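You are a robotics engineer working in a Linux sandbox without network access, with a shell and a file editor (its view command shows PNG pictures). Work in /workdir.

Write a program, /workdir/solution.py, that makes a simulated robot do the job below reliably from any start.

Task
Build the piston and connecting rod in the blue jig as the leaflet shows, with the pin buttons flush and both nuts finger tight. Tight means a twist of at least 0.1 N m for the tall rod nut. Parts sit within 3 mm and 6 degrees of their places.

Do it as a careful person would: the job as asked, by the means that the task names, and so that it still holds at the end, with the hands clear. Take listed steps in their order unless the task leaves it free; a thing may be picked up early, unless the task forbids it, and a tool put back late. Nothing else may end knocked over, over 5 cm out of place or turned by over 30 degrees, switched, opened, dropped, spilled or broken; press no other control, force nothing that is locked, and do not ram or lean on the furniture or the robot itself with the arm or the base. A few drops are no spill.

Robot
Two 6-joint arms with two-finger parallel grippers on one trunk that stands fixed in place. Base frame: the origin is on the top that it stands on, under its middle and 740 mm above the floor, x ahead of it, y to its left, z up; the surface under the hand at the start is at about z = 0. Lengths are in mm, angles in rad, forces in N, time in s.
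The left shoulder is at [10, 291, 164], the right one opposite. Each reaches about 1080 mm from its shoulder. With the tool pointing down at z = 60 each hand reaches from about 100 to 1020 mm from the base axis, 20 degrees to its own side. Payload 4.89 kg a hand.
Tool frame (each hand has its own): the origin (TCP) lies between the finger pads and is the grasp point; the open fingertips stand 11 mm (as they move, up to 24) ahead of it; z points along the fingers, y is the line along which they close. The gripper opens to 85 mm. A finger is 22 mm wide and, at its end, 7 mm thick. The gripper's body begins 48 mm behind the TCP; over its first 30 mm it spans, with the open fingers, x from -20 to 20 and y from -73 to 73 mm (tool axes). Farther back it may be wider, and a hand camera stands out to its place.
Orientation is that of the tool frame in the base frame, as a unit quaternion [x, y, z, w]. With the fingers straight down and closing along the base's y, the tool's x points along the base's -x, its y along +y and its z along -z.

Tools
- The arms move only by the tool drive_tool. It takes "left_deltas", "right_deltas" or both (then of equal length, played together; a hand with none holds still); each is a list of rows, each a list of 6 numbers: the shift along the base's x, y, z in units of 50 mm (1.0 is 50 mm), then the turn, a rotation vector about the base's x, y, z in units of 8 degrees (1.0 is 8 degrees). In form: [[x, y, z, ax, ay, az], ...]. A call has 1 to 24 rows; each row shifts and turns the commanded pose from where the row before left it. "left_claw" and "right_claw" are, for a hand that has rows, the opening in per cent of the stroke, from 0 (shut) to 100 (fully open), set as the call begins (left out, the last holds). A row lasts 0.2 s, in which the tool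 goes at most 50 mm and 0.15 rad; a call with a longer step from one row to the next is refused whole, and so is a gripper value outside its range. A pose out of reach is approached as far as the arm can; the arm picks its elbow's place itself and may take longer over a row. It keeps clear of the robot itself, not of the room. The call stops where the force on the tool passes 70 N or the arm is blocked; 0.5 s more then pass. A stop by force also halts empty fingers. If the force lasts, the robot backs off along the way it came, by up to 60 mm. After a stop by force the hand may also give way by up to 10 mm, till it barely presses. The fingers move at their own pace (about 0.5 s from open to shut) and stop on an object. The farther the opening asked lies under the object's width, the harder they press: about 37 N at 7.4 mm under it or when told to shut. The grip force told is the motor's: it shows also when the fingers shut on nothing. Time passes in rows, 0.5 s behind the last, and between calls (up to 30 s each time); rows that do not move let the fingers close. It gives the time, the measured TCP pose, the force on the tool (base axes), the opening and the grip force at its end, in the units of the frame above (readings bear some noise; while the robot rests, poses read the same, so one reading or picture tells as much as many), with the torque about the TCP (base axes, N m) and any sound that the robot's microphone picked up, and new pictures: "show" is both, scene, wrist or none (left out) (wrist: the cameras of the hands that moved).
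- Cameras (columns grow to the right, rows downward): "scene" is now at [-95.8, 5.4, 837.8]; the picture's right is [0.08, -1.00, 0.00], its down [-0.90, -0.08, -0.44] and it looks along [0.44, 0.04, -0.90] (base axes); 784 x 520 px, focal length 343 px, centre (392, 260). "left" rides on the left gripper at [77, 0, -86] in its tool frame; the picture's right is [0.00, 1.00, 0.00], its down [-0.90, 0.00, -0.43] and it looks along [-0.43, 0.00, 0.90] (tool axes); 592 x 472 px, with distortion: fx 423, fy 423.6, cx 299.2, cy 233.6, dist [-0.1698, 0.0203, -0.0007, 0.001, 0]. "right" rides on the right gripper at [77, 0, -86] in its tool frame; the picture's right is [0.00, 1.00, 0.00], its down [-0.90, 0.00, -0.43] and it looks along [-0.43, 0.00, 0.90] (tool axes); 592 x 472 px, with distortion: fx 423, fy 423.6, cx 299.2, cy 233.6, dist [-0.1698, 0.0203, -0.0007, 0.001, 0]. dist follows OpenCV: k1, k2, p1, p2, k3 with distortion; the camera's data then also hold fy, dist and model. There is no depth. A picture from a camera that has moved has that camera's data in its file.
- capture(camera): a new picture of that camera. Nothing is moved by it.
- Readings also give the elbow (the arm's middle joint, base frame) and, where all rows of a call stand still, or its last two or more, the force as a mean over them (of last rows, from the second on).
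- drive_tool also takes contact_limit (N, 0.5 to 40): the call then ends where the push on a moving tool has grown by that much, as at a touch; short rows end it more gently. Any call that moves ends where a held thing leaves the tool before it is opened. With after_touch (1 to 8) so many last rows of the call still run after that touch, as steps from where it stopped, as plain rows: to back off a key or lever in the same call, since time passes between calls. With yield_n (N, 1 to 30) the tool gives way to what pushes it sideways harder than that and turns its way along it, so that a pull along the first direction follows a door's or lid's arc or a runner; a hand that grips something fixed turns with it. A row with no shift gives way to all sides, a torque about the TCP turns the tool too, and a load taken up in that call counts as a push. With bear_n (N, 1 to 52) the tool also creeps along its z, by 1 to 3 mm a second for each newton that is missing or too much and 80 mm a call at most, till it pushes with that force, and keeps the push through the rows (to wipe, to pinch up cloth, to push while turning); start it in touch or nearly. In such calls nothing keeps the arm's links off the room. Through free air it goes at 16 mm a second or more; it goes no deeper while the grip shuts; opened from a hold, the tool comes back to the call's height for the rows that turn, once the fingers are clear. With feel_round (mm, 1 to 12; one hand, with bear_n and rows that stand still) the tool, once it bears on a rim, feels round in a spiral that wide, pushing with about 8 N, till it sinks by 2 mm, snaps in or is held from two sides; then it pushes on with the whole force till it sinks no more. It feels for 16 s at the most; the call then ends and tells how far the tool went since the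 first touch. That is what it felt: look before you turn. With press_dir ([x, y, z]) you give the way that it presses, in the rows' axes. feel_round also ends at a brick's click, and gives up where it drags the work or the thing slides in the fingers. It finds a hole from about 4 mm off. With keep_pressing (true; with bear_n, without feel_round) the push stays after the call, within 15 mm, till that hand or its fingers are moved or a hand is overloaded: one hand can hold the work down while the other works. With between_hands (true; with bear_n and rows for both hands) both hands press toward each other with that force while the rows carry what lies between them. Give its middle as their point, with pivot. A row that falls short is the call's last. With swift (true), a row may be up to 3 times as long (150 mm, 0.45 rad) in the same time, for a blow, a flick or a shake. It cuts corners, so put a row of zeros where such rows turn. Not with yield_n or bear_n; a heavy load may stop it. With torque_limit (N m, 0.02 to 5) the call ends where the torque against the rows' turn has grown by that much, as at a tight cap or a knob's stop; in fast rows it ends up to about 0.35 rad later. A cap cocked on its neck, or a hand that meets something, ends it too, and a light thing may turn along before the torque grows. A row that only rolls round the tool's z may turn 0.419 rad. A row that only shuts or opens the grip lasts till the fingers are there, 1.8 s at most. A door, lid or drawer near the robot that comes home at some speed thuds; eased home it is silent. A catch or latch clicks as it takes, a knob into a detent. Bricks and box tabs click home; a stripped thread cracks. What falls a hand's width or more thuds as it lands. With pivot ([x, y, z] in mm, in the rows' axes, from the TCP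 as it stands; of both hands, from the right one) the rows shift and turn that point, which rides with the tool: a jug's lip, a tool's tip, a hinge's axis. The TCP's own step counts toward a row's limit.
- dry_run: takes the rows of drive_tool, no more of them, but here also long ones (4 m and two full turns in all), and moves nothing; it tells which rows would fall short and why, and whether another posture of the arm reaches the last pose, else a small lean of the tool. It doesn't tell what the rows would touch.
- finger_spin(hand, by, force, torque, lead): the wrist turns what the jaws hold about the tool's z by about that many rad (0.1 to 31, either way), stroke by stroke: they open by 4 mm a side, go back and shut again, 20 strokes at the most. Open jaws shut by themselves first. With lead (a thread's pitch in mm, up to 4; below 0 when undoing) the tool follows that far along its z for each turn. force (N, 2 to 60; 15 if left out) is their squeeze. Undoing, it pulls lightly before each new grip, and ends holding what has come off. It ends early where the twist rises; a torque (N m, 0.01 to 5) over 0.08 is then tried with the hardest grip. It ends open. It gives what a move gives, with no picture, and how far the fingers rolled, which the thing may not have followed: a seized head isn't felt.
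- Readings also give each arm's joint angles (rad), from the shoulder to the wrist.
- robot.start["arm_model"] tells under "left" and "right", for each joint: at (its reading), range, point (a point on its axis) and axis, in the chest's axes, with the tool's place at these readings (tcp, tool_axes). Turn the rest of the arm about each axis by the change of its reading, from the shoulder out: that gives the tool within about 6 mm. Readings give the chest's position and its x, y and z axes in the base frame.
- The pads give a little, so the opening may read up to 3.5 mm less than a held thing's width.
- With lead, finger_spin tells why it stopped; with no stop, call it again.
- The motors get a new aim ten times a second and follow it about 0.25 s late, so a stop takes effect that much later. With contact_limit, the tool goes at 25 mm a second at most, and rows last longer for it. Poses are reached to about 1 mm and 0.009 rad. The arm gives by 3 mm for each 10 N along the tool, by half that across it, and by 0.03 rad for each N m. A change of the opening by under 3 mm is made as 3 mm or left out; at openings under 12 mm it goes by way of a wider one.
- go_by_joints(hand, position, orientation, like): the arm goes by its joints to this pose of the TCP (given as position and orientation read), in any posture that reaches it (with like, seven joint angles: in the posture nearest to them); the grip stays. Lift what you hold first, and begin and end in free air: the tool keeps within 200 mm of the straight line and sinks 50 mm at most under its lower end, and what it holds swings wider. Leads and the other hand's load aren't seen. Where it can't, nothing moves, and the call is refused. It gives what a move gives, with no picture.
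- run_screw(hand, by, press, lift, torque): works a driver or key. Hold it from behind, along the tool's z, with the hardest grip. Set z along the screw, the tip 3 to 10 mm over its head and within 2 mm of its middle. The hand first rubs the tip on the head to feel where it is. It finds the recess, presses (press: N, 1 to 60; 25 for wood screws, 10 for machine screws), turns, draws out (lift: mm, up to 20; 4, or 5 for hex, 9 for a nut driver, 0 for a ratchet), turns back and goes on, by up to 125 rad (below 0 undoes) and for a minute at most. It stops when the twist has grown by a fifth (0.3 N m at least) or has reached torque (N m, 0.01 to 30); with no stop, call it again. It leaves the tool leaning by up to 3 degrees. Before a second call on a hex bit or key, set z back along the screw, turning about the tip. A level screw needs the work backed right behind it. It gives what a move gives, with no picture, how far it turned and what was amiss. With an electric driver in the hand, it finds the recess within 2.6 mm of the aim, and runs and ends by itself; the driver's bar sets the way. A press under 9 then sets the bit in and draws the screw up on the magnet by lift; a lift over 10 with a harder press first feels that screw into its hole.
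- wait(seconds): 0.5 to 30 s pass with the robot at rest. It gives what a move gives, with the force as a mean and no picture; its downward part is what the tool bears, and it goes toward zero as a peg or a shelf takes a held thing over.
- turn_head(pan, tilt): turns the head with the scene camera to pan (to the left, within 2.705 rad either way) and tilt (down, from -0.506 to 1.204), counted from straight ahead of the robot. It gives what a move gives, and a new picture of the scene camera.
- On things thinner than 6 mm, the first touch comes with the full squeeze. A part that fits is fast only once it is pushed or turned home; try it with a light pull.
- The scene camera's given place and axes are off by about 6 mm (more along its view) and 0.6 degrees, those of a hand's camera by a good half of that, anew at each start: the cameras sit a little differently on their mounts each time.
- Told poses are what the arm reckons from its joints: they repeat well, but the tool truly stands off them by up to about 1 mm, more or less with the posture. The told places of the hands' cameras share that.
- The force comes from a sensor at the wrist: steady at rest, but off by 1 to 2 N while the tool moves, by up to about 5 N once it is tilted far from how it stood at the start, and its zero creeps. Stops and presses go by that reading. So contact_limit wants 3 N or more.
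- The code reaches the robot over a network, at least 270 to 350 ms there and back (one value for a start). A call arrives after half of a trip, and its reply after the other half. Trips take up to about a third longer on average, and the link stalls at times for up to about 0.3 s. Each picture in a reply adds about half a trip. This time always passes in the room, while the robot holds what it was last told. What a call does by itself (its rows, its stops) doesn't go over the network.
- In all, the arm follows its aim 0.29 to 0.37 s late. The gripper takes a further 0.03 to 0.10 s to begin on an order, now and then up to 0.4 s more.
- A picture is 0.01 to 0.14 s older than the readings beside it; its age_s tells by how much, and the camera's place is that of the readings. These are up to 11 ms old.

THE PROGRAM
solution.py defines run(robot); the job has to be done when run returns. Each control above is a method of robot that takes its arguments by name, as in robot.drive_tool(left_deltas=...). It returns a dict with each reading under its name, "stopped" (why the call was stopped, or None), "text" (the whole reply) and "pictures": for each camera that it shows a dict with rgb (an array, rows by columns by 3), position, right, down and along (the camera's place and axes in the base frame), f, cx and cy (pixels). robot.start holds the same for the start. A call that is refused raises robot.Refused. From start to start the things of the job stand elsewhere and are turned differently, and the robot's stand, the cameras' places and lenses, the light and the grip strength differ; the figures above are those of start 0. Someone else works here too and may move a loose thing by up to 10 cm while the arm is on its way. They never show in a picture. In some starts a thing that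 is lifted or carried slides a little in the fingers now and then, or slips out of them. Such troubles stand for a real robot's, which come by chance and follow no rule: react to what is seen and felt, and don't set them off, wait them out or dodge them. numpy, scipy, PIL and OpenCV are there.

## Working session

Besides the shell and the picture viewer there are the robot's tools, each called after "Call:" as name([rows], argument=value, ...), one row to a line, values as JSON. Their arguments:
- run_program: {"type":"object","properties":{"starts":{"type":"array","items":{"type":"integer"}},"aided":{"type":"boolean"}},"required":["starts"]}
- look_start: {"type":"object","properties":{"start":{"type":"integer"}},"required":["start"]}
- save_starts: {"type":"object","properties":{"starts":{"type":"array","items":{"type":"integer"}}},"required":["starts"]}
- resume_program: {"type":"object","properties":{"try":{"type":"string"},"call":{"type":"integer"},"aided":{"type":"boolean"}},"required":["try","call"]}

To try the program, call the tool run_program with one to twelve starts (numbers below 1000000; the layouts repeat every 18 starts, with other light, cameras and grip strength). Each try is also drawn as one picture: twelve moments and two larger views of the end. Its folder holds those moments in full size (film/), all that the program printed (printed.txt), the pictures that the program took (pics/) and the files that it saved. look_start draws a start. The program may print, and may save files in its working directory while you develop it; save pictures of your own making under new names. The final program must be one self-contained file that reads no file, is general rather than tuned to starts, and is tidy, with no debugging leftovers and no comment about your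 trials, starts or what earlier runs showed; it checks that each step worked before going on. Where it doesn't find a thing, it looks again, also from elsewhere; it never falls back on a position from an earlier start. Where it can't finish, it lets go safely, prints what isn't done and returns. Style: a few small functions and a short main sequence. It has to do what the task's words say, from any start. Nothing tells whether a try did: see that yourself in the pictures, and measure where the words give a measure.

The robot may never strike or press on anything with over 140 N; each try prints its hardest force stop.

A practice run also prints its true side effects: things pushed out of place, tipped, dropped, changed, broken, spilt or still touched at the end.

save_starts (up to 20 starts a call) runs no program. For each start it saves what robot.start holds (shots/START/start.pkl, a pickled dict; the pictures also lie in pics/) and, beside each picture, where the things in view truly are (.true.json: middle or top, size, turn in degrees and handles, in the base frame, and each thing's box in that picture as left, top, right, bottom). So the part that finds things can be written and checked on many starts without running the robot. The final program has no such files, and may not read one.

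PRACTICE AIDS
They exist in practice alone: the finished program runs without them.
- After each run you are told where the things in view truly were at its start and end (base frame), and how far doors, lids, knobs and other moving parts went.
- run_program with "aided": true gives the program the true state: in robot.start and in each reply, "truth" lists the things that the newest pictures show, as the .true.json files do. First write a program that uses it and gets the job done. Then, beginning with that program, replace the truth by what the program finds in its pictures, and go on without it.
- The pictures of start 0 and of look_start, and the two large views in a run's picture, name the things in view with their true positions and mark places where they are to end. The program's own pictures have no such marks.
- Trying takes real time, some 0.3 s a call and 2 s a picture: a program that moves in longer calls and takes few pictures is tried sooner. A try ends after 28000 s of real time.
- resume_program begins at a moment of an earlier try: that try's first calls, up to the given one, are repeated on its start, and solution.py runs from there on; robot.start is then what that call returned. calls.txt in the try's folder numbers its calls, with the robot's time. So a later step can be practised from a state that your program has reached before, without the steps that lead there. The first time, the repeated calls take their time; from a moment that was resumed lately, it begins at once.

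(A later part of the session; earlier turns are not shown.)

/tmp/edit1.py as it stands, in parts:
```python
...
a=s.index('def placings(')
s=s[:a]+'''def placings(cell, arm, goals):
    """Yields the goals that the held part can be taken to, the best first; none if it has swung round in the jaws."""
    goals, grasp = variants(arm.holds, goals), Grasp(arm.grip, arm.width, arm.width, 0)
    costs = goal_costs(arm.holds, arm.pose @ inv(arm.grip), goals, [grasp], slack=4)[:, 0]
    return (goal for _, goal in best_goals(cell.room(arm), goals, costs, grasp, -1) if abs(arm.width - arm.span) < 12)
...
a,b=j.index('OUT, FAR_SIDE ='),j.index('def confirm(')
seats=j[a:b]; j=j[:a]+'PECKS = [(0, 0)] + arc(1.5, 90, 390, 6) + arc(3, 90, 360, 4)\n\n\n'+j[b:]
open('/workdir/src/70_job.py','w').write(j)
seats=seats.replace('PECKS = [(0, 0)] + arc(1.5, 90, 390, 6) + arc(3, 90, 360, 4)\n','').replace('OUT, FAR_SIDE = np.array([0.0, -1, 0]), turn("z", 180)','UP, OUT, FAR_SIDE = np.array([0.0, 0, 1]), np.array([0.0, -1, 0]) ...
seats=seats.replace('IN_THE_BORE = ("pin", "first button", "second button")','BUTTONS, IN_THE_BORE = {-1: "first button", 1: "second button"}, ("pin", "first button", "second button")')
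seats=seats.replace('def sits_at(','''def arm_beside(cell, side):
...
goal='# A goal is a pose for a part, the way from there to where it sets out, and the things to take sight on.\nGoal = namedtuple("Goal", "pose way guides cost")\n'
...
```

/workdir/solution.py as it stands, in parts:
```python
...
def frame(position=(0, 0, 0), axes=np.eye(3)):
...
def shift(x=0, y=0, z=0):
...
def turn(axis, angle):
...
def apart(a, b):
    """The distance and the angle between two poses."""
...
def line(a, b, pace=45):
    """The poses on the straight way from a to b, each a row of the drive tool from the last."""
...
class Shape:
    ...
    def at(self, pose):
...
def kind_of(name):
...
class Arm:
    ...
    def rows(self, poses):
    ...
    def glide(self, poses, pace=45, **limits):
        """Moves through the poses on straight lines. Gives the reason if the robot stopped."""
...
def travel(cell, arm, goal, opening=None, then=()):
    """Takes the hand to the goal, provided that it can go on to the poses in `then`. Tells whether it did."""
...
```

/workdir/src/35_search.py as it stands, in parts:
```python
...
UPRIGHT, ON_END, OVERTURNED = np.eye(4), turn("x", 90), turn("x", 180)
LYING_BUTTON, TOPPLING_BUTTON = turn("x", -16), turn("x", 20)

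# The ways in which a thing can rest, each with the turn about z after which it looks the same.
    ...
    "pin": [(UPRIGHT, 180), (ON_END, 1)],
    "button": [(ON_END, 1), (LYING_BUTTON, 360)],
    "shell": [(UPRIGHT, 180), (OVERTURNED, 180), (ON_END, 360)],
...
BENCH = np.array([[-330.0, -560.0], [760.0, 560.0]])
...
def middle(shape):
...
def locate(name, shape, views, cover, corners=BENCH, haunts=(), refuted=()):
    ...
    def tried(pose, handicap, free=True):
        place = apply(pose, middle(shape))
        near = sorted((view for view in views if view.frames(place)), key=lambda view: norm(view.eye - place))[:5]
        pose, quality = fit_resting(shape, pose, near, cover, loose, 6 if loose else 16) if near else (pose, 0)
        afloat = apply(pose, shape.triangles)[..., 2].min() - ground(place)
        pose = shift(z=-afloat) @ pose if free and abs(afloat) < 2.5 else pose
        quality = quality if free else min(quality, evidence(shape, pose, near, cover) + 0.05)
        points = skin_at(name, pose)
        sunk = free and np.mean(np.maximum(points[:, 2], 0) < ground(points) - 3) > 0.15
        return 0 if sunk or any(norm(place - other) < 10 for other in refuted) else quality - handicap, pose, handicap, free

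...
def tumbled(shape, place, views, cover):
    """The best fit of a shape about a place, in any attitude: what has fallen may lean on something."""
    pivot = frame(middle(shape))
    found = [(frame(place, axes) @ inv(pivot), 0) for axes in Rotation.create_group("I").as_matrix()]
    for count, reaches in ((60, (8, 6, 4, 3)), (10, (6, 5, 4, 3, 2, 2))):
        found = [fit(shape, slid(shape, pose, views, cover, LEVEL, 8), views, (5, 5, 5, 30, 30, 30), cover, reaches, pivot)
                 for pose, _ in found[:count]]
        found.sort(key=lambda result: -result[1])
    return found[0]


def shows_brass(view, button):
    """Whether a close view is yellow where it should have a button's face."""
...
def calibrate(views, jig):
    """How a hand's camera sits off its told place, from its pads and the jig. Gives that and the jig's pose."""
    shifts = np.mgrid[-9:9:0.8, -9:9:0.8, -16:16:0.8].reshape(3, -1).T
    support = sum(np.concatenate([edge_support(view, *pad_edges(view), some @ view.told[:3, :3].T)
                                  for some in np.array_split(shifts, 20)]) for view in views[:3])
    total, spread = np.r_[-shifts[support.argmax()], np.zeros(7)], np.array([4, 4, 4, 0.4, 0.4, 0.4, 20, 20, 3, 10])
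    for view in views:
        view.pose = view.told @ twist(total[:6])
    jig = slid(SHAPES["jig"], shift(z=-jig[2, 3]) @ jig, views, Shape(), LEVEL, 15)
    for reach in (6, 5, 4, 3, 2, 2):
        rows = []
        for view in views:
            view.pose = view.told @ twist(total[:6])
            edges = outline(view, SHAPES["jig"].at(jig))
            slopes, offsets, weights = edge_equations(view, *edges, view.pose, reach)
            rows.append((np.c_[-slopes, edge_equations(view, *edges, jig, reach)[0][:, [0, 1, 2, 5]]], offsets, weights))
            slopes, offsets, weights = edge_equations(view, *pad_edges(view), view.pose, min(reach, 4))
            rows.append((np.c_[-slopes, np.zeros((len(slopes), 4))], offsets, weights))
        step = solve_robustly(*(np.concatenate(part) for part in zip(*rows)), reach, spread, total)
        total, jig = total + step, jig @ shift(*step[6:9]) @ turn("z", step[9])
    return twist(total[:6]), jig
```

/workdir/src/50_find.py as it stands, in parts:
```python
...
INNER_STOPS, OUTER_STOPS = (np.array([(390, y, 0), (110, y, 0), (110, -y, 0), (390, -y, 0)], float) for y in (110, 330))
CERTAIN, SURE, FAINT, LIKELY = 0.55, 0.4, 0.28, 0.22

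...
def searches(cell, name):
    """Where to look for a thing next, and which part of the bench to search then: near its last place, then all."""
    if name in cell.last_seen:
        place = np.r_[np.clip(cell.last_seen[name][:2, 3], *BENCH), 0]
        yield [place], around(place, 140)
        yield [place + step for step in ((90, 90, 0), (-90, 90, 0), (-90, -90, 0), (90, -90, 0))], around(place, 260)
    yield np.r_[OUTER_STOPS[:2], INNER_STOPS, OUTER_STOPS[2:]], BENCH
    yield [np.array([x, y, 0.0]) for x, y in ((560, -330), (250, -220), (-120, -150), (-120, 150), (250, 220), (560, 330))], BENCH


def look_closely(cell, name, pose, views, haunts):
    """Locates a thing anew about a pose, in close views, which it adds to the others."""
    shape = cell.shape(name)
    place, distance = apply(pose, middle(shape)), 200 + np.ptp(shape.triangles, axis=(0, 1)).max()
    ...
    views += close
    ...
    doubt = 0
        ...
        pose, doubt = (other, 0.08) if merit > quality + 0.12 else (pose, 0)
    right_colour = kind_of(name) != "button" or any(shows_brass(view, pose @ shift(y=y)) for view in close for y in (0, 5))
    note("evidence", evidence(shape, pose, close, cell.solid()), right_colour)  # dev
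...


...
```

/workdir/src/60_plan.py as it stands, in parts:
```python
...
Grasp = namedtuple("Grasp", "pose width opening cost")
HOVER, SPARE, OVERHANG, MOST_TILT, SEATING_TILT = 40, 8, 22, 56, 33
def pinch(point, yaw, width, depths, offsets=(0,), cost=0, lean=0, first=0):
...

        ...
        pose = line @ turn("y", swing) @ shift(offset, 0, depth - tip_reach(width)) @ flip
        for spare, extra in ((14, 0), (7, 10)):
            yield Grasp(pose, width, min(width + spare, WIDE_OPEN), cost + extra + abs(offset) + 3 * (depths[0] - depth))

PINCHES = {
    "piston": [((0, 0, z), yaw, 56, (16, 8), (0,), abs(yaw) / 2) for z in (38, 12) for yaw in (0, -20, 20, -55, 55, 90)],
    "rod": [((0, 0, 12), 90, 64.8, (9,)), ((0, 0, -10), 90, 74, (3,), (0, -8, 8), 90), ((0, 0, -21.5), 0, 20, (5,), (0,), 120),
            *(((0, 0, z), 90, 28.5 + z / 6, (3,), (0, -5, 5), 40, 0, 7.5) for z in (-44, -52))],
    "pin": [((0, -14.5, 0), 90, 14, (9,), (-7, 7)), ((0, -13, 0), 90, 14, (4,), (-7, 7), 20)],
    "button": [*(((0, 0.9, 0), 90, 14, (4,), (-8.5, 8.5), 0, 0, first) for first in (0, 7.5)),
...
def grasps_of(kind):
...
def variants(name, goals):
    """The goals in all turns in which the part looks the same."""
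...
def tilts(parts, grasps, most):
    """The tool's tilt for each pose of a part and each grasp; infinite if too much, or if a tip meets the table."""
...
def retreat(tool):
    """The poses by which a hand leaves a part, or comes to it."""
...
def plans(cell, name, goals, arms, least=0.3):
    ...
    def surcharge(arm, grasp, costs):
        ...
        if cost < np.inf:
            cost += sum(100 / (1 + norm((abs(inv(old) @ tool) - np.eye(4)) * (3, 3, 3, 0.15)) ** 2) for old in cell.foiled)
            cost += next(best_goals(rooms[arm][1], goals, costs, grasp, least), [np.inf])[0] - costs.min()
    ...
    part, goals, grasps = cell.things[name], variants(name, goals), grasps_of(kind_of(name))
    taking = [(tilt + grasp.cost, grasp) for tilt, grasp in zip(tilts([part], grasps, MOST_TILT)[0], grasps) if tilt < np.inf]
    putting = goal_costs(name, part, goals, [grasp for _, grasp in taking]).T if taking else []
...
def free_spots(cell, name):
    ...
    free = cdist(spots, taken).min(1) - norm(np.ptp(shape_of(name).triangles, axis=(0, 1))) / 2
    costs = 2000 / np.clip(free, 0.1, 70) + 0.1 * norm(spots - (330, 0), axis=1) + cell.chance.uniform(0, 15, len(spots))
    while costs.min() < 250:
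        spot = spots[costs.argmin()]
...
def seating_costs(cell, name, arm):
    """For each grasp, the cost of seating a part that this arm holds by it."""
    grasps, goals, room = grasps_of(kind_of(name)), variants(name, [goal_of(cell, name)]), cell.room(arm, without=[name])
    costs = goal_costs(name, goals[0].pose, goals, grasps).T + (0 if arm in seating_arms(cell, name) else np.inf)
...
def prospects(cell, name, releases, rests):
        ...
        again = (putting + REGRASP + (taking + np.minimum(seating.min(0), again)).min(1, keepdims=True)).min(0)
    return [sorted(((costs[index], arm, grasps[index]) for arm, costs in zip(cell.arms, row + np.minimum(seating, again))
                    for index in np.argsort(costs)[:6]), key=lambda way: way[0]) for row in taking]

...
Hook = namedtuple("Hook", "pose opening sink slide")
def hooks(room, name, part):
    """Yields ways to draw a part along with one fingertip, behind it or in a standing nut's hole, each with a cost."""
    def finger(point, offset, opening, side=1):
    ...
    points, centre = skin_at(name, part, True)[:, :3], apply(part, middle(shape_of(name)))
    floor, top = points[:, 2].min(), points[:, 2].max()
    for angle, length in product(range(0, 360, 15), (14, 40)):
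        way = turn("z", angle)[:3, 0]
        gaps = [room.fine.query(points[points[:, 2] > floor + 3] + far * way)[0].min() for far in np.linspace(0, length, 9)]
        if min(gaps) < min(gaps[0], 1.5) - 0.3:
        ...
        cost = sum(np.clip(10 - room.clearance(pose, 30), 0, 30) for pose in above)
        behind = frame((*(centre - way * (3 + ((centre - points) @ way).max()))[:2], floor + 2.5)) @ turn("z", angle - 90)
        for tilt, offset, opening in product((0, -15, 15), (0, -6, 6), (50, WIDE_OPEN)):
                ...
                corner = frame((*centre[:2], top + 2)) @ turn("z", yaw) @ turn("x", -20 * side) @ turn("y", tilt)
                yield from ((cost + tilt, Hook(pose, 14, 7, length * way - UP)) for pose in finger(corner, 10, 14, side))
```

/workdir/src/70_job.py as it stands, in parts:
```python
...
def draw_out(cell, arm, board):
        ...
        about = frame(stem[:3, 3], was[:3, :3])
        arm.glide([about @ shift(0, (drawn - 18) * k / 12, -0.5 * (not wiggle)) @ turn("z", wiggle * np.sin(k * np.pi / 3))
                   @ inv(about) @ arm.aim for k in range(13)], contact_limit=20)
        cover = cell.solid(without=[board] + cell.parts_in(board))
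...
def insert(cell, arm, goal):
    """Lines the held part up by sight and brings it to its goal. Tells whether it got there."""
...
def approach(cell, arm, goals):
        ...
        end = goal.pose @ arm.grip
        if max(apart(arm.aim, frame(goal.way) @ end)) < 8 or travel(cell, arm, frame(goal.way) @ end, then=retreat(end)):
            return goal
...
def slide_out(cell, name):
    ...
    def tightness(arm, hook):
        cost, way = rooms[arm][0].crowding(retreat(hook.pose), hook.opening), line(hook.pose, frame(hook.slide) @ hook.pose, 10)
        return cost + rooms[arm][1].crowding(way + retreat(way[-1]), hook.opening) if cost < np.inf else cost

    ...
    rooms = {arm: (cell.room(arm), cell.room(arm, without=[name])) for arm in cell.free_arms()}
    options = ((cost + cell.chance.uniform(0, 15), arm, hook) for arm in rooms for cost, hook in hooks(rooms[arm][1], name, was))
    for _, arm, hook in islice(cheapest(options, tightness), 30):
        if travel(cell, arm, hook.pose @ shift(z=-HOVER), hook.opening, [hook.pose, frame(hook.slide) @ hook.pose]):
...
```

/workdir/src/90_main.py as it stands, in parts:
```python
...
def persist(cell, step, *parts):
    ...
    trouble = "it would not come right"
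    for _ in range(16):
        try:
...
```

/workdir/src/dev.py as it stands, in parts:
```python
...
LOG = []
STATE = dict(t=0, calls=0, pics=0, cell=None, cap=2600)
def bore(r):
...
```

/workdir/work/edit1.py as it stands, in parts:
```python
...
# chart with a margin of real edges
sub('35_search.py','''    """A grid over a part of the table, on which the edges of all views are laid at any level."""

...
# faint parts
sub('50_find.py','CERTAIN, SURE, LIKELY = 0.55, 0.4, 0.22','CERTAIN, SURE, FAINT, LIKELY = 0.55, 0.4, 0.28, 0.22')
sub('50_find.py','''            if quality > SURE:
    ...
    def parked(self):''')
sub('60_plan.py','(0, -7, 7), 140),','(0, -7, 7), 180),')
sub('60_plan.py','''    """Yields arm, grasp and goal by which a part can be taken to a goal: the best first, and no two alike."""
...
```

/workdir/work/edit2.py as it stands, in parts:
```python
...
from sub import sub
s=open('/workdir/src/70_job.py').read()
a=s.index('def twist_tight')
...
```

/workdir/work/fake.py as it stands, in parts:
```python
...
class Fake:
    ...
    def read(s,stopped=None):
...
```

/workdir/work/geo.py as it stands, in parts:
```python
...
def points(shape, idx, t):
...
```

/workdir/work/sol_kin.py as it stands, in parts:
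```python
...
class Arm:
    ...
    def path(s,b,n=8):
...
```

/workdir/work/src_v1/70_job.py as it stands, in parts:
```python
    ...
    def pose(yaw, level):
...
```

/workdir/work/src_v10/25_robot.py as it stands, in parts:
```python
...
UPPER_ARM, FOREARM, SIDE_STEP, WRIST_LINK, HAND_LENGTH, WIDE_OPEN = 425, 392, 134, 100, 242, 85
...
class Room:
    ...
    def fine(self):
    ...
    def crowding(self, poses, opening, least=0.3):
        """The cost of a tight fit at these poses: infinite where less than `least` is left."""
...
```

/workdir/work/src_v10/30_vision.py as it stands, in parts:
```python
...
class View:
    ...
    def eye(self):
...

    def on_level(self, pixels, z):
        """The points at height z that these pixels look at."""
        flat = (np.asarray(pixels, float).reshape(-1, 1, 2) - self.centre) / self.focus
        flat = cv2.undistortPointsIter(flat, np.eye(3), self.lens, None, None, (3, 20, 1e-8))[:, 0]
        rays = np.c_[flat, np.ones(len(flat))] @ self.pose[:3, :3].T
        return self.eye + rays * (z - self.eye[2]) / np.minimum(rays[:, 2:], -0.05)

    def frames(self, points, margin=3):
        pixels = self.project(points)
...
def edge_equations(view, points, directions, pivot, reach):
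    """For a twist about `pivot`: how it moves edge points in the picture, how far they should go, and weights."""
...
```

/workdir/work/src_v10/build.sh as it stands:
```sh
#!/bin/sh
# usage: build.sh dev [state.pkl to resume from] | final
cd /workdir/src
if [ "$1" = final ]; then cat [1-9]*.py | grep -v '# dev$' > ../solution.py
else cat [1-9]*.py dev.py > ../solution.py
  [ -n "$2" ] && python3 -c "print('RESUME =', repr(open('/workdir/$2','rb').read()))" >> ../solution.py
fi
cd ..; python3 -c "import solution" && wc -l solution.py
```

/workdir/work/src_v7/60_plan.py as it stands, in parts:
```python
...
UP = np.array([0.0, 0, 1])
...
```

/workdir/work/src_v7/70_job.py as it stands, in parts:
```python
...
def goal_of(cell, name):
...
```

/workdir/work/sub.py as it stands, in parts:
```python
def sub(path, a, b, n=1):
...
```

```bash
cd /workdir; sed -n 110,180p src/10_geometry.py; cat src/25_robot.py; python3 - <<'E'
import ast,collections
src=open('/workdir/solution.py').read(); t=ast.parse(src)
used=collections.Counter(n.id for n in ast.walk(t) if isinstance(n,ast.Name) and isinstance(n.ctx,ast.Load))
attrs=collections.Counter(n.attr for n in ast.walk(t) if isinstance(n,ast.Attribute) and isinstance(n.ctx,ast.Load))
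for n in t.body:
    names=[]
    if isinstance(n,(ast.FunctionDef,ast.ClassDef)): names=[n.name]
    elif isinstance(n,ast.Assign): names=[x.id for tg in n.targets for x in ast.walk(tg) if isinstance(x,ast.Name)]
    elif isinstance(n,(ast.Import,ast.ImportFrom)): names=[a.asname or a.name for a in n.names]
    for x in names:
        if not used[x]: print('unused',x)
    if isinstance(n,ast.ClassDef):
        for m in n.body:
            if isinstance(m,ast.FunctionDef) and not m.name.startswith('__') and not attrs[m.name]: print('unused method',m.name)
for f in ast.walk(t):
    if isinstance(f,ast.FunctionDef):
        loads={n.id for n in ast.walk(f) if isinstance(n,ast.Name) and isinstance(n.ctx,ast.Load)}
        st={n.id for n in ast.walk(f) if isinstance(n,ast.Name) and isinstance(n.ctx,ast.Store)}|{a.arg for a in f.args.args}
        x=st-loads-{'_','self'}
        if x: print(f.name,x)
for n in ast.walk(t):
    if isinstance(n,ast.Attribute) and isinstance(n.ctx,ast.Store) and not attrs[n.attr]: print('attr',n.attr)
E
```

```text
    def twice(self):
        return self + self.at(turn("z", 180))

    def cloud(self, gap):
        """Points about `gap` apart all over the skin."""
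        a, b, c = self.triangles.transpose(1, 0, 2)
        corners = np.repeat(self.triangles, 1 + (2 * norm(np.cross(b - a, c - a), axis=1) / gap ** 2).astype(int), 0)
        points = np.einsum("ij,ijk->ik", np.random.default_rng(0).dirichlet([0.6] * 3, len(corners)), corners)
        return points[np.unique(np.round(points / gap) @ (1e8, 1e4, 1), return_index=True)[1]]


def loft(rings, ends=True):
    """The skin over closed outlines that run anticlockwise as seen from the last of them."""
    a = np.asarray(rings, float)
    b = np.roll(a, -1, 1)
    side = unit(np.cross(b[1:] - a[:-1], a[1:] - b[:-1]))
    axis = unit(np.cross(a - a.mean(1, keepdims=True), b - a).sum((0, 1)))
    end = np.broadcast_to(axis, a[:1].shape)
    face = np.r_[-end, side, end]
    edges = np.r_[np.stack([a, b, face[:-1], face[1:]], 2).reshape(-1, 4, 3),
                  np.stack([a[:-1], a[1:], side, np.roll(side, 1, 1)], 2).reshape(-1, 4, 3)]
    triangles = [np.stack([a[:-1], b[:-1], b[1:]], 2), np.stack([a[:-1], b[1:], a[1:]], 2)]
    for ring in (a[0], a[-1]) if ends else ():
        flat = (ring @ np.linalg.svd(axis[None])[2][1:].T).astype(np.float32)
        triangles += [ring[t] for t in Delaunay(flat, qhull_options="QJ").simplices
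                      if cv2.pointPolygonTest(flat, flat[t].mean(0).tolist(), False) > 0]
    sharp = (edges[:, 2] * edges[:, 3]).sum(1) < np.cos(np.radians(35))
    return Shape(edges, sharp, np.concatenate([t.reshape(-1, 3, 3) for t in triangles]))


def box(x0, x1, y0, y1, z0, z1):
    return loft([[(x0, y0, z), (x1, y0, z), (x1, y1, z), (x0, y1, z)] for z in (z0, z1)])


def arc(radius, start, end, count):
    return [(radius * np.cos(a), radius * np.sin(a)) for a in np.radians(np.linspace(start, end, count))]


def lathe(profile, sides=24, ends=True):
    """A (radius, z) profile turned about z."""
    return loft([[(x, y, z) for x, y in arc(r, 0, 360, sides + 1)[:-1]] for r, z in profile], ends)


def slab(outline, y0, y1):
    """An anticlockwise (x, z) outline drawn out along y."""
    return loft([[(x, y, z) for x, z in outline] for y in (y1, y0)])


def bar(a, b, radius):
    """A round bar from a to b with its ends drawn out."""
    along = np.linalg.svd((b - a)[None])[2][::-1].T
    length = (b - a) @ along[:, 2]
    ends = sorted([-0.7 * radius * np.sign(length), length + 0.7 * radius * np.sign(length)])
    return lathe([(radius, z) for z in ends], 8).at(frame(a, along))


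def stroke(points, normals):
    """A line on a face: a painted mark or a hole's rim."""
    points = np.asarray(points, float)
    normals = np.broadcast_to(normals, points.shape)[:-1]
    return Shape(np.stack([points[:-1], points[1:], normals, normals], 1), np.ones(len(normals)))


def rim(radius, z, facing=1):
    return stroke([(x, y, z) for x, y in arc(radius, 0, 360, 21)], (0, 0, facing))


# ---------------------------------------------------------------- the robot's shape

SIDES = {"left": 1, "right": -1}
ARM_BASE = np.array([60.0, 420.0, 164.0])
UPPER_ARM, FOREARM, SIDE_STEP, WRIST_LINK, HAND_LENGTH, WIDE_OPEN = 425, 392, 134, 100, 242, 85
DOWN = turn("y", 180)
CAMERA = frame((77, 0, -86), np.array([[0, 1, 0], [-0.9019, 0, -0.432], [-0.432, 0, 0.9019]]).T)
CAMERA_ENDS = [(-55, 0, -84), (101, 0, -84)]
MAST = (np.array([11.0, 0, 107]), np.array([-170.0, 0, 830]), 20)
HUGE = 1e8
TABLE = np.array([[0, 0, -HUGE, HUGE]])


def tip_reach(opening):
    """How far the fingertips stand ahead of the TCP."""
    return np.sqrt(57.5 ** 2 - (opening / 2 - 5.5) ** 2) - 33


def hand_boxes(opening):
    """Half of the hand, as x, y and z ranges in the tool's frame: pad, its back, knuckle, palm, links, camera."""
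    y, tip = opening / 2, tip_reach(opening)
    return np.array([(-11, 11, y, y + 7.5, tip - 37.5, tip), (-7.5, 7.5, y + 7.5, y + 13.5, tip - 45, tip - 6),
                     (-19, 19, y + 2, y + 33, tip - 60, tip - 40), (-20, 20, 0, 41, -80, -48),
                     (-15, 15, 41, max(62, y + 31), -78, -48), (-55, 101, 0, 16, -120, -84)])


def finger_shape(opening):
    """What the hand's own camera sees of it."""
    y, tip = opening / 2, tip_reach(opening)
    link = loft([[(x, b + d, z) for x, d in ((-20, 0), (20, 0), (20, 24), (-20, 24))]
                 for b, z in ((3, -80), (y + 1, tip - 40))])
    return (box(*hand_boxes(opening)[0]) + box(-8, 8, y + 7.5, y + 14.5, tip - 40, tip - 5)
            + box(-19, 19, y + 2, y + 35, tip - 60, tip - 36) + link).twice()


def mirrored(pose, side):
    mirror = np.diag([1, SIDES[side], 1, 1])
    return mirror @ pose @ mirror


def posture_of(side, pose):
    """The arm's swing, the wrist's reach and height from the shoulder, and the hand's pitch, lean and roll."""
    pose = mirrored(pose, side)
    x, z = pose[:3, 0], pose[:3, 2]
    wrist = pose[:3, 3] - HAND_LENGTH * z - ARM_BASE
    swing = np.arctan2(wrist[1], wrist[0]) + np.arcsin(min(SIDE_STEP / norm(wrist[:2]), 1))
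    ahead, outward = np.array([[np.cos(swing), np.sin(swing), 0], [-np.sin(swing), np.cos(swing), 0]])
    link = unit(np.cross(z, outward))
    wrist -= WRIST_LINK * link
    hand = np.arctan2(-link[2], link @ ahead), np.arcsin(z @ outward), np.arctan2(np.cross(link, x) @ z, -link @ x)
    return np.r_[np.degrees(swing), wrist @ ahead, wrist[2], np.degrees(hand)]


def pose_of(side, posture):
    swing, reach, height, pitch, lean, roll = posture
    wrist = frame(ARM_BASE) @ turn("z", swing) @ shift(reach, -SIDE_STEP, height) @ turn("y", pitch)
    hand = shift(WRIST_LINK) @ turn("x", lean) @ turn("z", roll) @ DOWN @ shift(z=HAND_LENGTH)
    return mirrored(wrist @ hand, side)


def within_range(posture):
    _, reach, height, _, _, roll = posture
    return abs(roll) < 171 and reach > 0 and 157 < np.hypot(reach, height) < 795


def links(side, pose):
    """The arm as bars (two ends, radius): base, shoulder, upper arm, elbow, forearm, wrist, hand."""
    swing, reach, height = posture_of(side, pose)[:3]
    span = np.hypot(reach, height)
    rise = np.arctan2(height, reach) + np.arccos(
        np.clip((UPPER_ARM ** 2 + span ** 2 - FOREARM ** 2) / (2 * UPPER_ARM * span), -1, 1))
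    x, z = UPPER_ARM * np.cos(rise), UPPER_ARM * np.sin(rise)
    joints = [(0, 0, -164), (0, 0, 0), (0, -138, 0), (x, -138, z), (x, -7, z), (reach, 13, height),
              (reach, -SIDE_STEP, height)]
    joints = np.r_[apply(frame(ARM_BASE) @ turn("z", swing), joints) * (1, SIDES[side], 1),
                   apply(pose, [(0, 0, -HAND_LENGTH), (0, 0, -115)])]
    hand = apply(pose, [(0, -48, -52), (0, 48, -52), (-30, 0, -100), (82, 0, -100), (0, 0, -52), (0, 0, 5)])
    return list(zip(joints, joints[1:], (75, 64, 55, 60, 45, 42, 42, 35))) + list(zip(hand[::2], hand[1::2], [24] * 3))


def balls_along(bars):
    return np.concatenate([np.linspace(np.r_[a, radius], np.r_[b, radius], 2 + int(norm(b - a) / radius))
                           for a, b, radius in bars])


def box_gaps(boxes, pose, balls):
    """The least distance from each box of a hand at `pose`, or from its mirror image, to the balls."""
    points = (balls[:, :3] - pose[:3, 3]) @ pose[:3, :3]
    points[:, 1] = abs(points[:, 1])
    out = np.maximum(boxes[:, None, 0::2] - points, points - boxes[:, None, 1::2])
    return (norm(np.maximum(out, 0), axis=2) + np.minimum(out.max(2), 0) - balls[:, 3]).min(1, initial=99)


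def ball_gap(some, others):
    return (cdist(some[:, :3], others[:, :3]) - some[:, 3:] - others[:, 3]).min(initial=99)


def swing_limits(side, pose, things):
    """How far an arm can swing before its shoulder's housing meets something tall, or might."""
    swing = posture_of(side, pose)[0]
    if "rack" not in things:
        return -165, max(swing, -5) + 1
    balls = np.concatenate([skin_at(*thing) for thing in things.items()])
    tall = balls[balls[:, 2] > 105, :2] * (1, SIDES[side]) - ARM_BASE[:2]
    met = heading(tall[norm(tall, axis=1) < 222].T) + 90
    return min(met[met < swing].max(initial=-185) + 20, swing - 1), max(met[met >= swing].min(initial=185) - 20, swing + 1)


class Room:
    """What one arm has to keep clear of: the things, the wall behind the leaflet, the mast and the other arm."""

    def __init__(self, side, things, swings, other_links):
        self.side, self.things, self.swings, self.known = side, {"stand": np.eye(4), **things}, swings, {}
        leaflet = things["leaflet"][0, 3]
        wall = (leaflet + np.sign(leaflet) * (120 + HUGE), 0, 0, HUGE)
        self.bounds = np.r_[[wall], balls_along([MAST] + other_links)]
        self.rough = np.concatenate([TABLE] + [skin_at(*thing) for thing in self.things.items()])

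    @cached_property
    def fine(self):
        points = [skin_at(*thing, True)[:, :3] for thing in self.things.items()]
        return KDTree(np.concatenate([np.zeros((0, 3))] + points), balanced_tree=False)

    def clearance(self, pose, opening, load=None):
        """How near the hand and its load come to the things; -99 where the arm cannot stand so."""
        posture = posture_of(self.side, pose)
        if not (within_range(posture) and self.swings[0] < posture[0] < self.swings[1]):
            return -99
        boxes = hand_boxes(opening) if load is None else np.r_[hand_boxes(opening), [load]]
        bars = links(self.side, pose)
        arm = balls_along(bars[2:8])[3:]
        if min(*box_gaps(boxes, pose, np.r_[self.bounds, balls_along(bars[:3])]), ball_gap(arm, self.bounds)) < 12:
            return -99
        near = self.rough[norm(self.rough[:, :3] - pose[:3, 3], axis=1) - self.rough[:, 3] < 220]
        gaps = np.r_[box_gaps(boxes, pose, near), ball_gap(arm, self.rough[::3]) - 3]
        for index in np.flatnonzero(gaps[:-1] < 4) if gaps.min() > -9 else ():
            gaps[index] = min(self.fine_gap(boxes[index], pose), 8)
        return gaps.min()

    def fine_gap(self, box, pose):
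        middles = apply(pose, box.reshape(3, 2).mean(1) * [(1, 1, 1), (1, -1, 1)])
        near = self.fine.query_ball_point(middles, norm(box[1::2] - box[::2]) / 2 + 6)
        points = self.fine.data[np.concatenate(near).astype(int)]
        return box_gaps(box[None], pose, np.r_[TABLE, np.c_[points, np.zeros(len(points))]])[0]

    def crowding(self, poses, opening, least=0.3):
        """The cost of a tight fit at these poses: infinite where less than `least` is left."""
        cost = 0
        for pose in poses:
            key = np.round(pose * 50).astype(int).tobytes(), opening
                self.known[key] = self.clearance(pose, opening)
            if self.known[key] < least:
                return np.inf
            cost = max(cost, 60 / (1 + self.known[key]) if self.known[key] > 0 else 60 - 60 * self.known[key])
        return cost

    def route(self, start, goal, opening, load):
        """The lowest clear way up, across and down to the goal, or None."""
        roll = posture_of(self.side, start)[5]
        start = start @ turn("z", SIDES[self.side] * (roll - np.clip(roll, -170, 170)))
        for tuck, height in product((0, 130, 260), np.arange(max(min(start[2, 3], goal[2, 3]), 110), 600, 30)):
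            top = raised(goal, height)
            way = [raised(start, height)] + across_to(self.side, raised(start, height), top, tuck)
            if all(self.clearance(pose, opening, load) > 22 for pose in way[len(way) // 2::-1] + way[len(way) // 2:]):
                clear = all(self.clearance(pose, opening) > 0 for pose in line(top, goal, 30))
                return way + [top, goal] if clear else None
        return None


def across_to(side, start, goal, tuck=0):
    """The poses on the way from posture to posture, which leads round the base and unwinds the wrist.

    Midway, the arm is drawn in by `tuck`."""
    def way(count):
        postures = np.linspace(*ends, count)
        postures[:, 1] -= tuck * (1 - np.linspace(-1, 1, count) ** 2)
        return [pose_of(side, posture) for posture in postures]

    ends = posture_of(side, start), posture_of(side, goal)
    rough = way(9)
    return way(2 + int(8 * max(max(apart(a, b) / np.array([44, 8])) for a, b in zip(rough, rough[1:]))))[1:]
unused method on_level
unused TOPPLING_BUTTON
unused run
look_closely {'views'}
```

```bash
cd /workdir; python3 - <<'E'
import sys; sys.path.insert(0,'work')
from sub import sub
sub('30_vision.py','''    def on_level(self, pixels, z):
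        """The points at height z that these pixels look at."""
        flat = (np.asarray(pixels, float).reshape(-1, 1, 2) - self.centre) / self.focus
        flat = cv2.undistortPointsIter(flat, np.eye(3), self.lens, None, None, (3, 20, 1e-8))[:, 0]
        rays = np.c_[flat, np.ones(len(flat))] @ self.pose[:3, :3].T
        return self.eye + rays * (z - self.eye[2]) / np.minimum(rays[:, 2:], -0.05)

''','')
sub('35_search.py','''LYING_BUTTON, TOPPLING_BUTTON = turn("x", -16), turn("x", 20)
''','')
sub('35_search.py','(LYING_BUTTON, 360)','(turn("x", -16), 360)')
sub('25_robot.py','''    return min(met[met < swing].max(initial=-185) + 20, swing - 1), max(met[met >= swing].min(initial=185) - 20, swing + 1)''',
'''    inner, outer = met[met < swing].max(initial=-185), met[met >= swing].min(initial=185)
    return min(inner + 20, swing - 1), max(outer - 20, swing + 1)''')
sub('35_search.py','''        return 0 if sunk or any(norm(place - other) < 10 for other in refuted) else quality - handicap, pose, handicap, free''',
'''        wrong = sunk or any(norm(place - other) < 10 for other in refuted)
        return 0 if wrong else quality - handicap, pose, handicap, free''')
sub('35_search.py','''    pivot = frame(middle(shape))
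    found = [(frame(place''','''    pivot, spread = frame(middle(shape)), (5, 5, 5, 30, 30, 30)
    found = [(frame(place''')
sub('35_search.py','views, (5, 5, 5, 30, 30, 30), cover, reaches, pivot)','views, spread, cover, reaches, pivot)')
sub('35_search.py','''            rows.append((np.c_[-slopes, edge_equations(view, *edges, jig, reach)[0][:, [0, 1, 2, 5]]], offsets, weights))''',
'''            jig_slopes = edge_equations(view, *edges, jig, reach)[0][:, [0, 1, 2, 5]]
            rows.append((np.c_[-slopes, jig_slopes], offsets, weights))''')
sub('50_find.py','''    yield [np.array([x, y, 0.0]) for x, y in ((560, -330), (250, -220), (-120, -150), (-120, 150), (250, 220), (560, 330))], BENCH''',
'''    yield FAR_STOPS, BENCH''')
sub('50_find.py','''CERTAIN, SURE''','''FAR_STOPS = np.array([(560.0, -330, 0), (250, -220, 0), (-120, -150, 0), (-120, 150, 0), (250, 220, 0), (560, 330, 0)])
CERTAIN, SURE''')
sub('50_find.py','''    right_colour = kind_of(name) != "button" or any(shows_brass(view, pose @ shift(y=y)) for view in close for y in (0, 5))''',
'''    right_colour = kind_of(name) != "button" or any(map(shows_brass, close * 2, [pose] * len(close) + [pose @ shift(y=5)] * len(close)))''')
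sub('50_find.py','''    right_colour = kind_of(name) != "button" or any(map(shows_brass, close * 2, [pose] * len(close) + [pose @ shift(y=5)] * len(close)))''',
'''    brassy = (shows_brass(view, pose @ shift(y=depth)) for view, depth in product(close, (0, 5)))
    right_colour = kind_of(name) != "button" or any(brassy)''')
sub('60_plan.py','''        for spare, extra in ((14, 0), (7, 10)):
            yield Grasp(pose, width, min(width + spare, WIDE_OPEN), cost + extra + abs(offset) + 3 * (depths[0] - depth))''',
'''        total = cost + abs(offset) + 3 * (depths[0] - depth)
        for spare, extra in ((14, 0), (7, 10)):
            yield Grasp(pose, width, min(width + spare, WIDE_OPEN), total + extra)''')
sub('60_plan.py','''    "piston": [((0, 0, z), yaw, 56, (16, 8), (0,), abs(yaw) / 2) for z in (38, 12) for yaw in (0, -20, 20, -55, 55, 90)],''',
'''    "piston": [((0, 0, z), yaw, 56, (16, 8), (0,), abs(yaw) / 2)
               for z, yaw in product((38, 12), (0, -20, 20, -55, 55, 90))],''')
sub('60_plan.py','''(0, -8, 8), 90), ((0, 0, -21.5), 0, 20, (5,), (0,), 120),
''','''(0, -8, 8), 90),
            ((0, 0, -21.5), 0, 20, (5,), (0,), 120),
''')
sub('60_plan.py','''            cost += sum(100 / (1 + norm((abs(inv(old) @ tool) - np.eye(4)) * (3, 3, 3, 0.15)) ** 2) for old in cell.foiled)''',
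'''            unlike = (norm((abs(inv(old) @ tool) - np.eye(4)) * (3, 3, 3, 0.15)) for old in cell.foiled)
            cost += sum(100 / (1 + difference ** 2) for difference in unlike)''')
sub('60_plan.py','''    taking = [(tilt + grasp.cost, grasp) for tilt, grasp in zip(tilts([part], grasps, MOST_TILT)[0], grasps) if tilt < np.inf]''',
'''    tilted = zip(tilts([part], grasps, MOST_TILT)[0], grasps)
    taking = [(tilt + grasp.cost, grasp) for tilt, grasp in tilted if tilt < np.inf]''')
sub('60_plan.py','''    costs = 2000 / np.clip(free, 0.1, 70) + 0.1 * norm(spots - (330, 0), axis=1) + cell.chance.uniform(0, 15, len(spots))''',
'''    costs = 2000 / np.clip(free, 0.1, 70) + 0.1 * norm(spots - (330, 0), axis=1)
    costs += cell.chance.uniform(0, 15, len(spots))''')
sub('60_plan.py','''    grasps, goals, room = grasps_of(kind_of(name)), variants(name, [goal_of(cell, name)]), cell.room(arm, without=[name])''',
'''    grasps, goals = grasps_of(kind_of(name)), variants(name, [goal_of(cell, name)])
    room = cell.room(arm, without=[name])''')
sub('60_plan.py','''    return [sorted(((costs[index], arm, grasps[index]) for arm, costs in zip(cell.arms, row + np.minimum(seating, again))
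                    for index in np.argsort(costs)[:6]), key=lambda way: way[0]) for row in taking]''',
'''    onward = np.minimum(seating, again)
    return [sorted(((costs[index], arm, grasps[index]) for arm, costs in zip(cell.arms, row + onward)
                    for index in np.argsort(costs)[:6]), key=lambda way: way[0]) for row in taking]''')
sub('60_plan.py','''    floor, top = points[:, 2].min(), points[:, 2].max()
''','''    floor, top = points[:, 2].min(), points[:, 2].max()
    body = points[points[:, 2] > floor + 3]
''')
sub('60_plan.py','room.fine.query(points[points[:, 2] > floor + 3] + far * way)','room.fine.query(body + far * way)')
sub('60_plan.py','''        behind = frame((*(centre - way * (3 + ((centre - points) @ way).max()))[:2], floor + 2.5)) @ turn("z", angle - 90)''',
'''        rear = centre - way * (3 + ((centre - points) @ way).max())
        behind = shift(*rear[:2], floor + 2.5) @ turn("z", angle - 90)''')
sub('60_plan.py','''                yield from ((cost + tilt, Hook(pose, 14, 7, length * way - UP)) for pose in finger(corner, 10, 14, side))''',
'''                for pose in finger(corner, 10, 14, side):
                    yield cost + tilt, Hook(pose, 14, 7, length * way - UP)''')
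sub('70_job.py','''        arm.glide([about @ shift(0, (drawn - 18) * k / 12, -0.5 * (not wiggle)) @ turn("z", wiggle * np.sin(k * np.pi / 3))
                   @ inv(about) @ arm.aim for k in range(13)], contact_limit=20)''',
'''        steps = (shift(0, (drawn - 18) * k / 12, -0.5 * (not wiggle)) @ turn("z", wiggle * np.sin(k * np.pi / 3))
                 for k in range(13))
        arm.glide([about @ step @ inv(about) @ arm.aim for step in steps], contact_limit=20)''')
sub('70_job.py','''        if max(apart(arm.aim, frame(goal.way) @ end)) < 8 or travel(cell, arm, frame(goal.way) @ end, then=retreat(end)):''',
'''        start = frame(goal.way) @ end
        if max(apart(arm.aim, start)) < 8 or travel(cell, arm, start, then=retreat(end)):''')
sub('70_job.py','''        cost, way = rooms[arm][0].crowding(retreat(hook.pose), hook.opening), line(hook.pose, frame(hook.slide) @ hook.pose, 10)
''','''        cost = rooms[arm][0].crowding(retreat(hook.pose), hook.opening)
        way = line(hook.pose, frame(hook.slide) @ hook.pose, 10)
''')
sub('70_job.py','''    options = ((cost + cell.chance.uniform(0, 15), arm, hook) for arm in rooms for cost, hook in hooks(rooms[arm][1], name, was))''',
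'''    options = ((cost + cell.chance.uniform(0, 15), arm, hook)
               for arm in rooms for cost, hook in hooks(rooms[arm][1], name, was))''')
E
src/build.sh final; awk 'length>120' solution.py; grep -n -B3 "^# -----" solution.py | grep -c "^[0-9]*-$"; grep -c "^# -----" solution.py; awk 'NF==0{c++; if(c>2) print "3 blank at " NR} NF{c=0}' solution.py; grep -n "note(\|disturbed\|dropped(\|watch(\|keep(\|checkpoint\|resumed" solution.py; grep -n "#" solution.py | grep -v "# -----"; tail -c 200 solution.py | cat -A | tail -4
```

```text
2172 solution.py
34
17
270:# Where the holders keep their parts.
649:# The ways in which a thing can rest, each with the turn about z after which it looks the same.
1271:# A goal is a pose for a part, the way from there to where it sets out, the things to take sight on, and a cost.
1283:# Where each part is let go, in the jig's frame, and the way from there to where it sets out.
1298:# How much farther along that way a part sits than where it is let go, at the least and at the most.
1331:# A grasp is the tool's pose in a part's frame, with the part's width there and the opening to come with.
1533:# A hook is a tool's pose and opening, how much lower it feels for a touch, and the shift by which it then draws a part.
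1567:# How far short of its goal a part may stop, and how far beyond it is fed, where these are not 5 and 15.
1747:    if goal.guides == ["piston"] and push > 2:  # A button that is let go under load is flung out.
1895:# Ways to push at the bore: the jaws' opening, how far the hand is set off sideways and how far it reaches in.
2033:# A stroke's angle, its angle for each row and the rise in twist that ends it.
    try:$
        persist(cell, clear_hands)$
    except Unfinished:$
        print("The hands could not be taken clear.")$
```

```bash
cd /workdir; export OMP_NUM_THREADS=1 OPENBLAS_NUM_THREADS=1; sed -i 's/for _ in range(16):/for _ in range(20):/' src/90_main.py; sed -i 's/cap=2600/cap=2800/' src/dev.py; src/build.sh dev; (timeout 200 python3 work/mc.py late 7 > work/o1.txt 2>&1 &) ; timeout 200 python3 work/mc.py whole 4 14 2>&1 | cut -c1-400; sleep 5; cat work/o1.txt | cut -c1-400
```

```text
2317 solution.py
4 cpu 47 sim 609 rod:r c0 t0/0 1but:l c8 t19/15 2but:r c8 t19/15 cap:r c12 t15/15 1nut:r c17 t0/0 2nut:r c17 t15/15 SQ:r [271.8 -69.0 155.0 | -180.0 0.0 0.0]
14 cpu 56 sim 638 rod:l c0 t0/0 1but:l c8 t29/15 2but:r c8 t29/15 cap:r c20 t15/21 cap:r c24 t45/30 cap:l c0 t0/0 1nut:r c17 t0/0 2nut:l c17 t0/0 SQ:l [270.9 29.4 155.0 | -180.0 0.0 0.0]
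```

```bash
cd /workdir; sleep 45; cat work/o1.txt | cut -c1-400; pgrep -fa mc.py
```

```text
17053 timeout 200 python3 work/mc.py late 7
```

```bash
cd /workdir; for i in $(seq 24); do pgrep -f mc.py >/dev/null || break; sleep 5; done; cat work/o1.txt | cut -c1-500
```

```text
7 cpu 165 SLIDE:l (9.9 -9.9 -1.0) SLIDE:l (9.9 -9.9 -1.0) 1nut:l c96 t0/0 2nut:r c7 t0/0 SQ:r [271.5 -19.3 155.0 | 180.0 -0.1 0.0]
```

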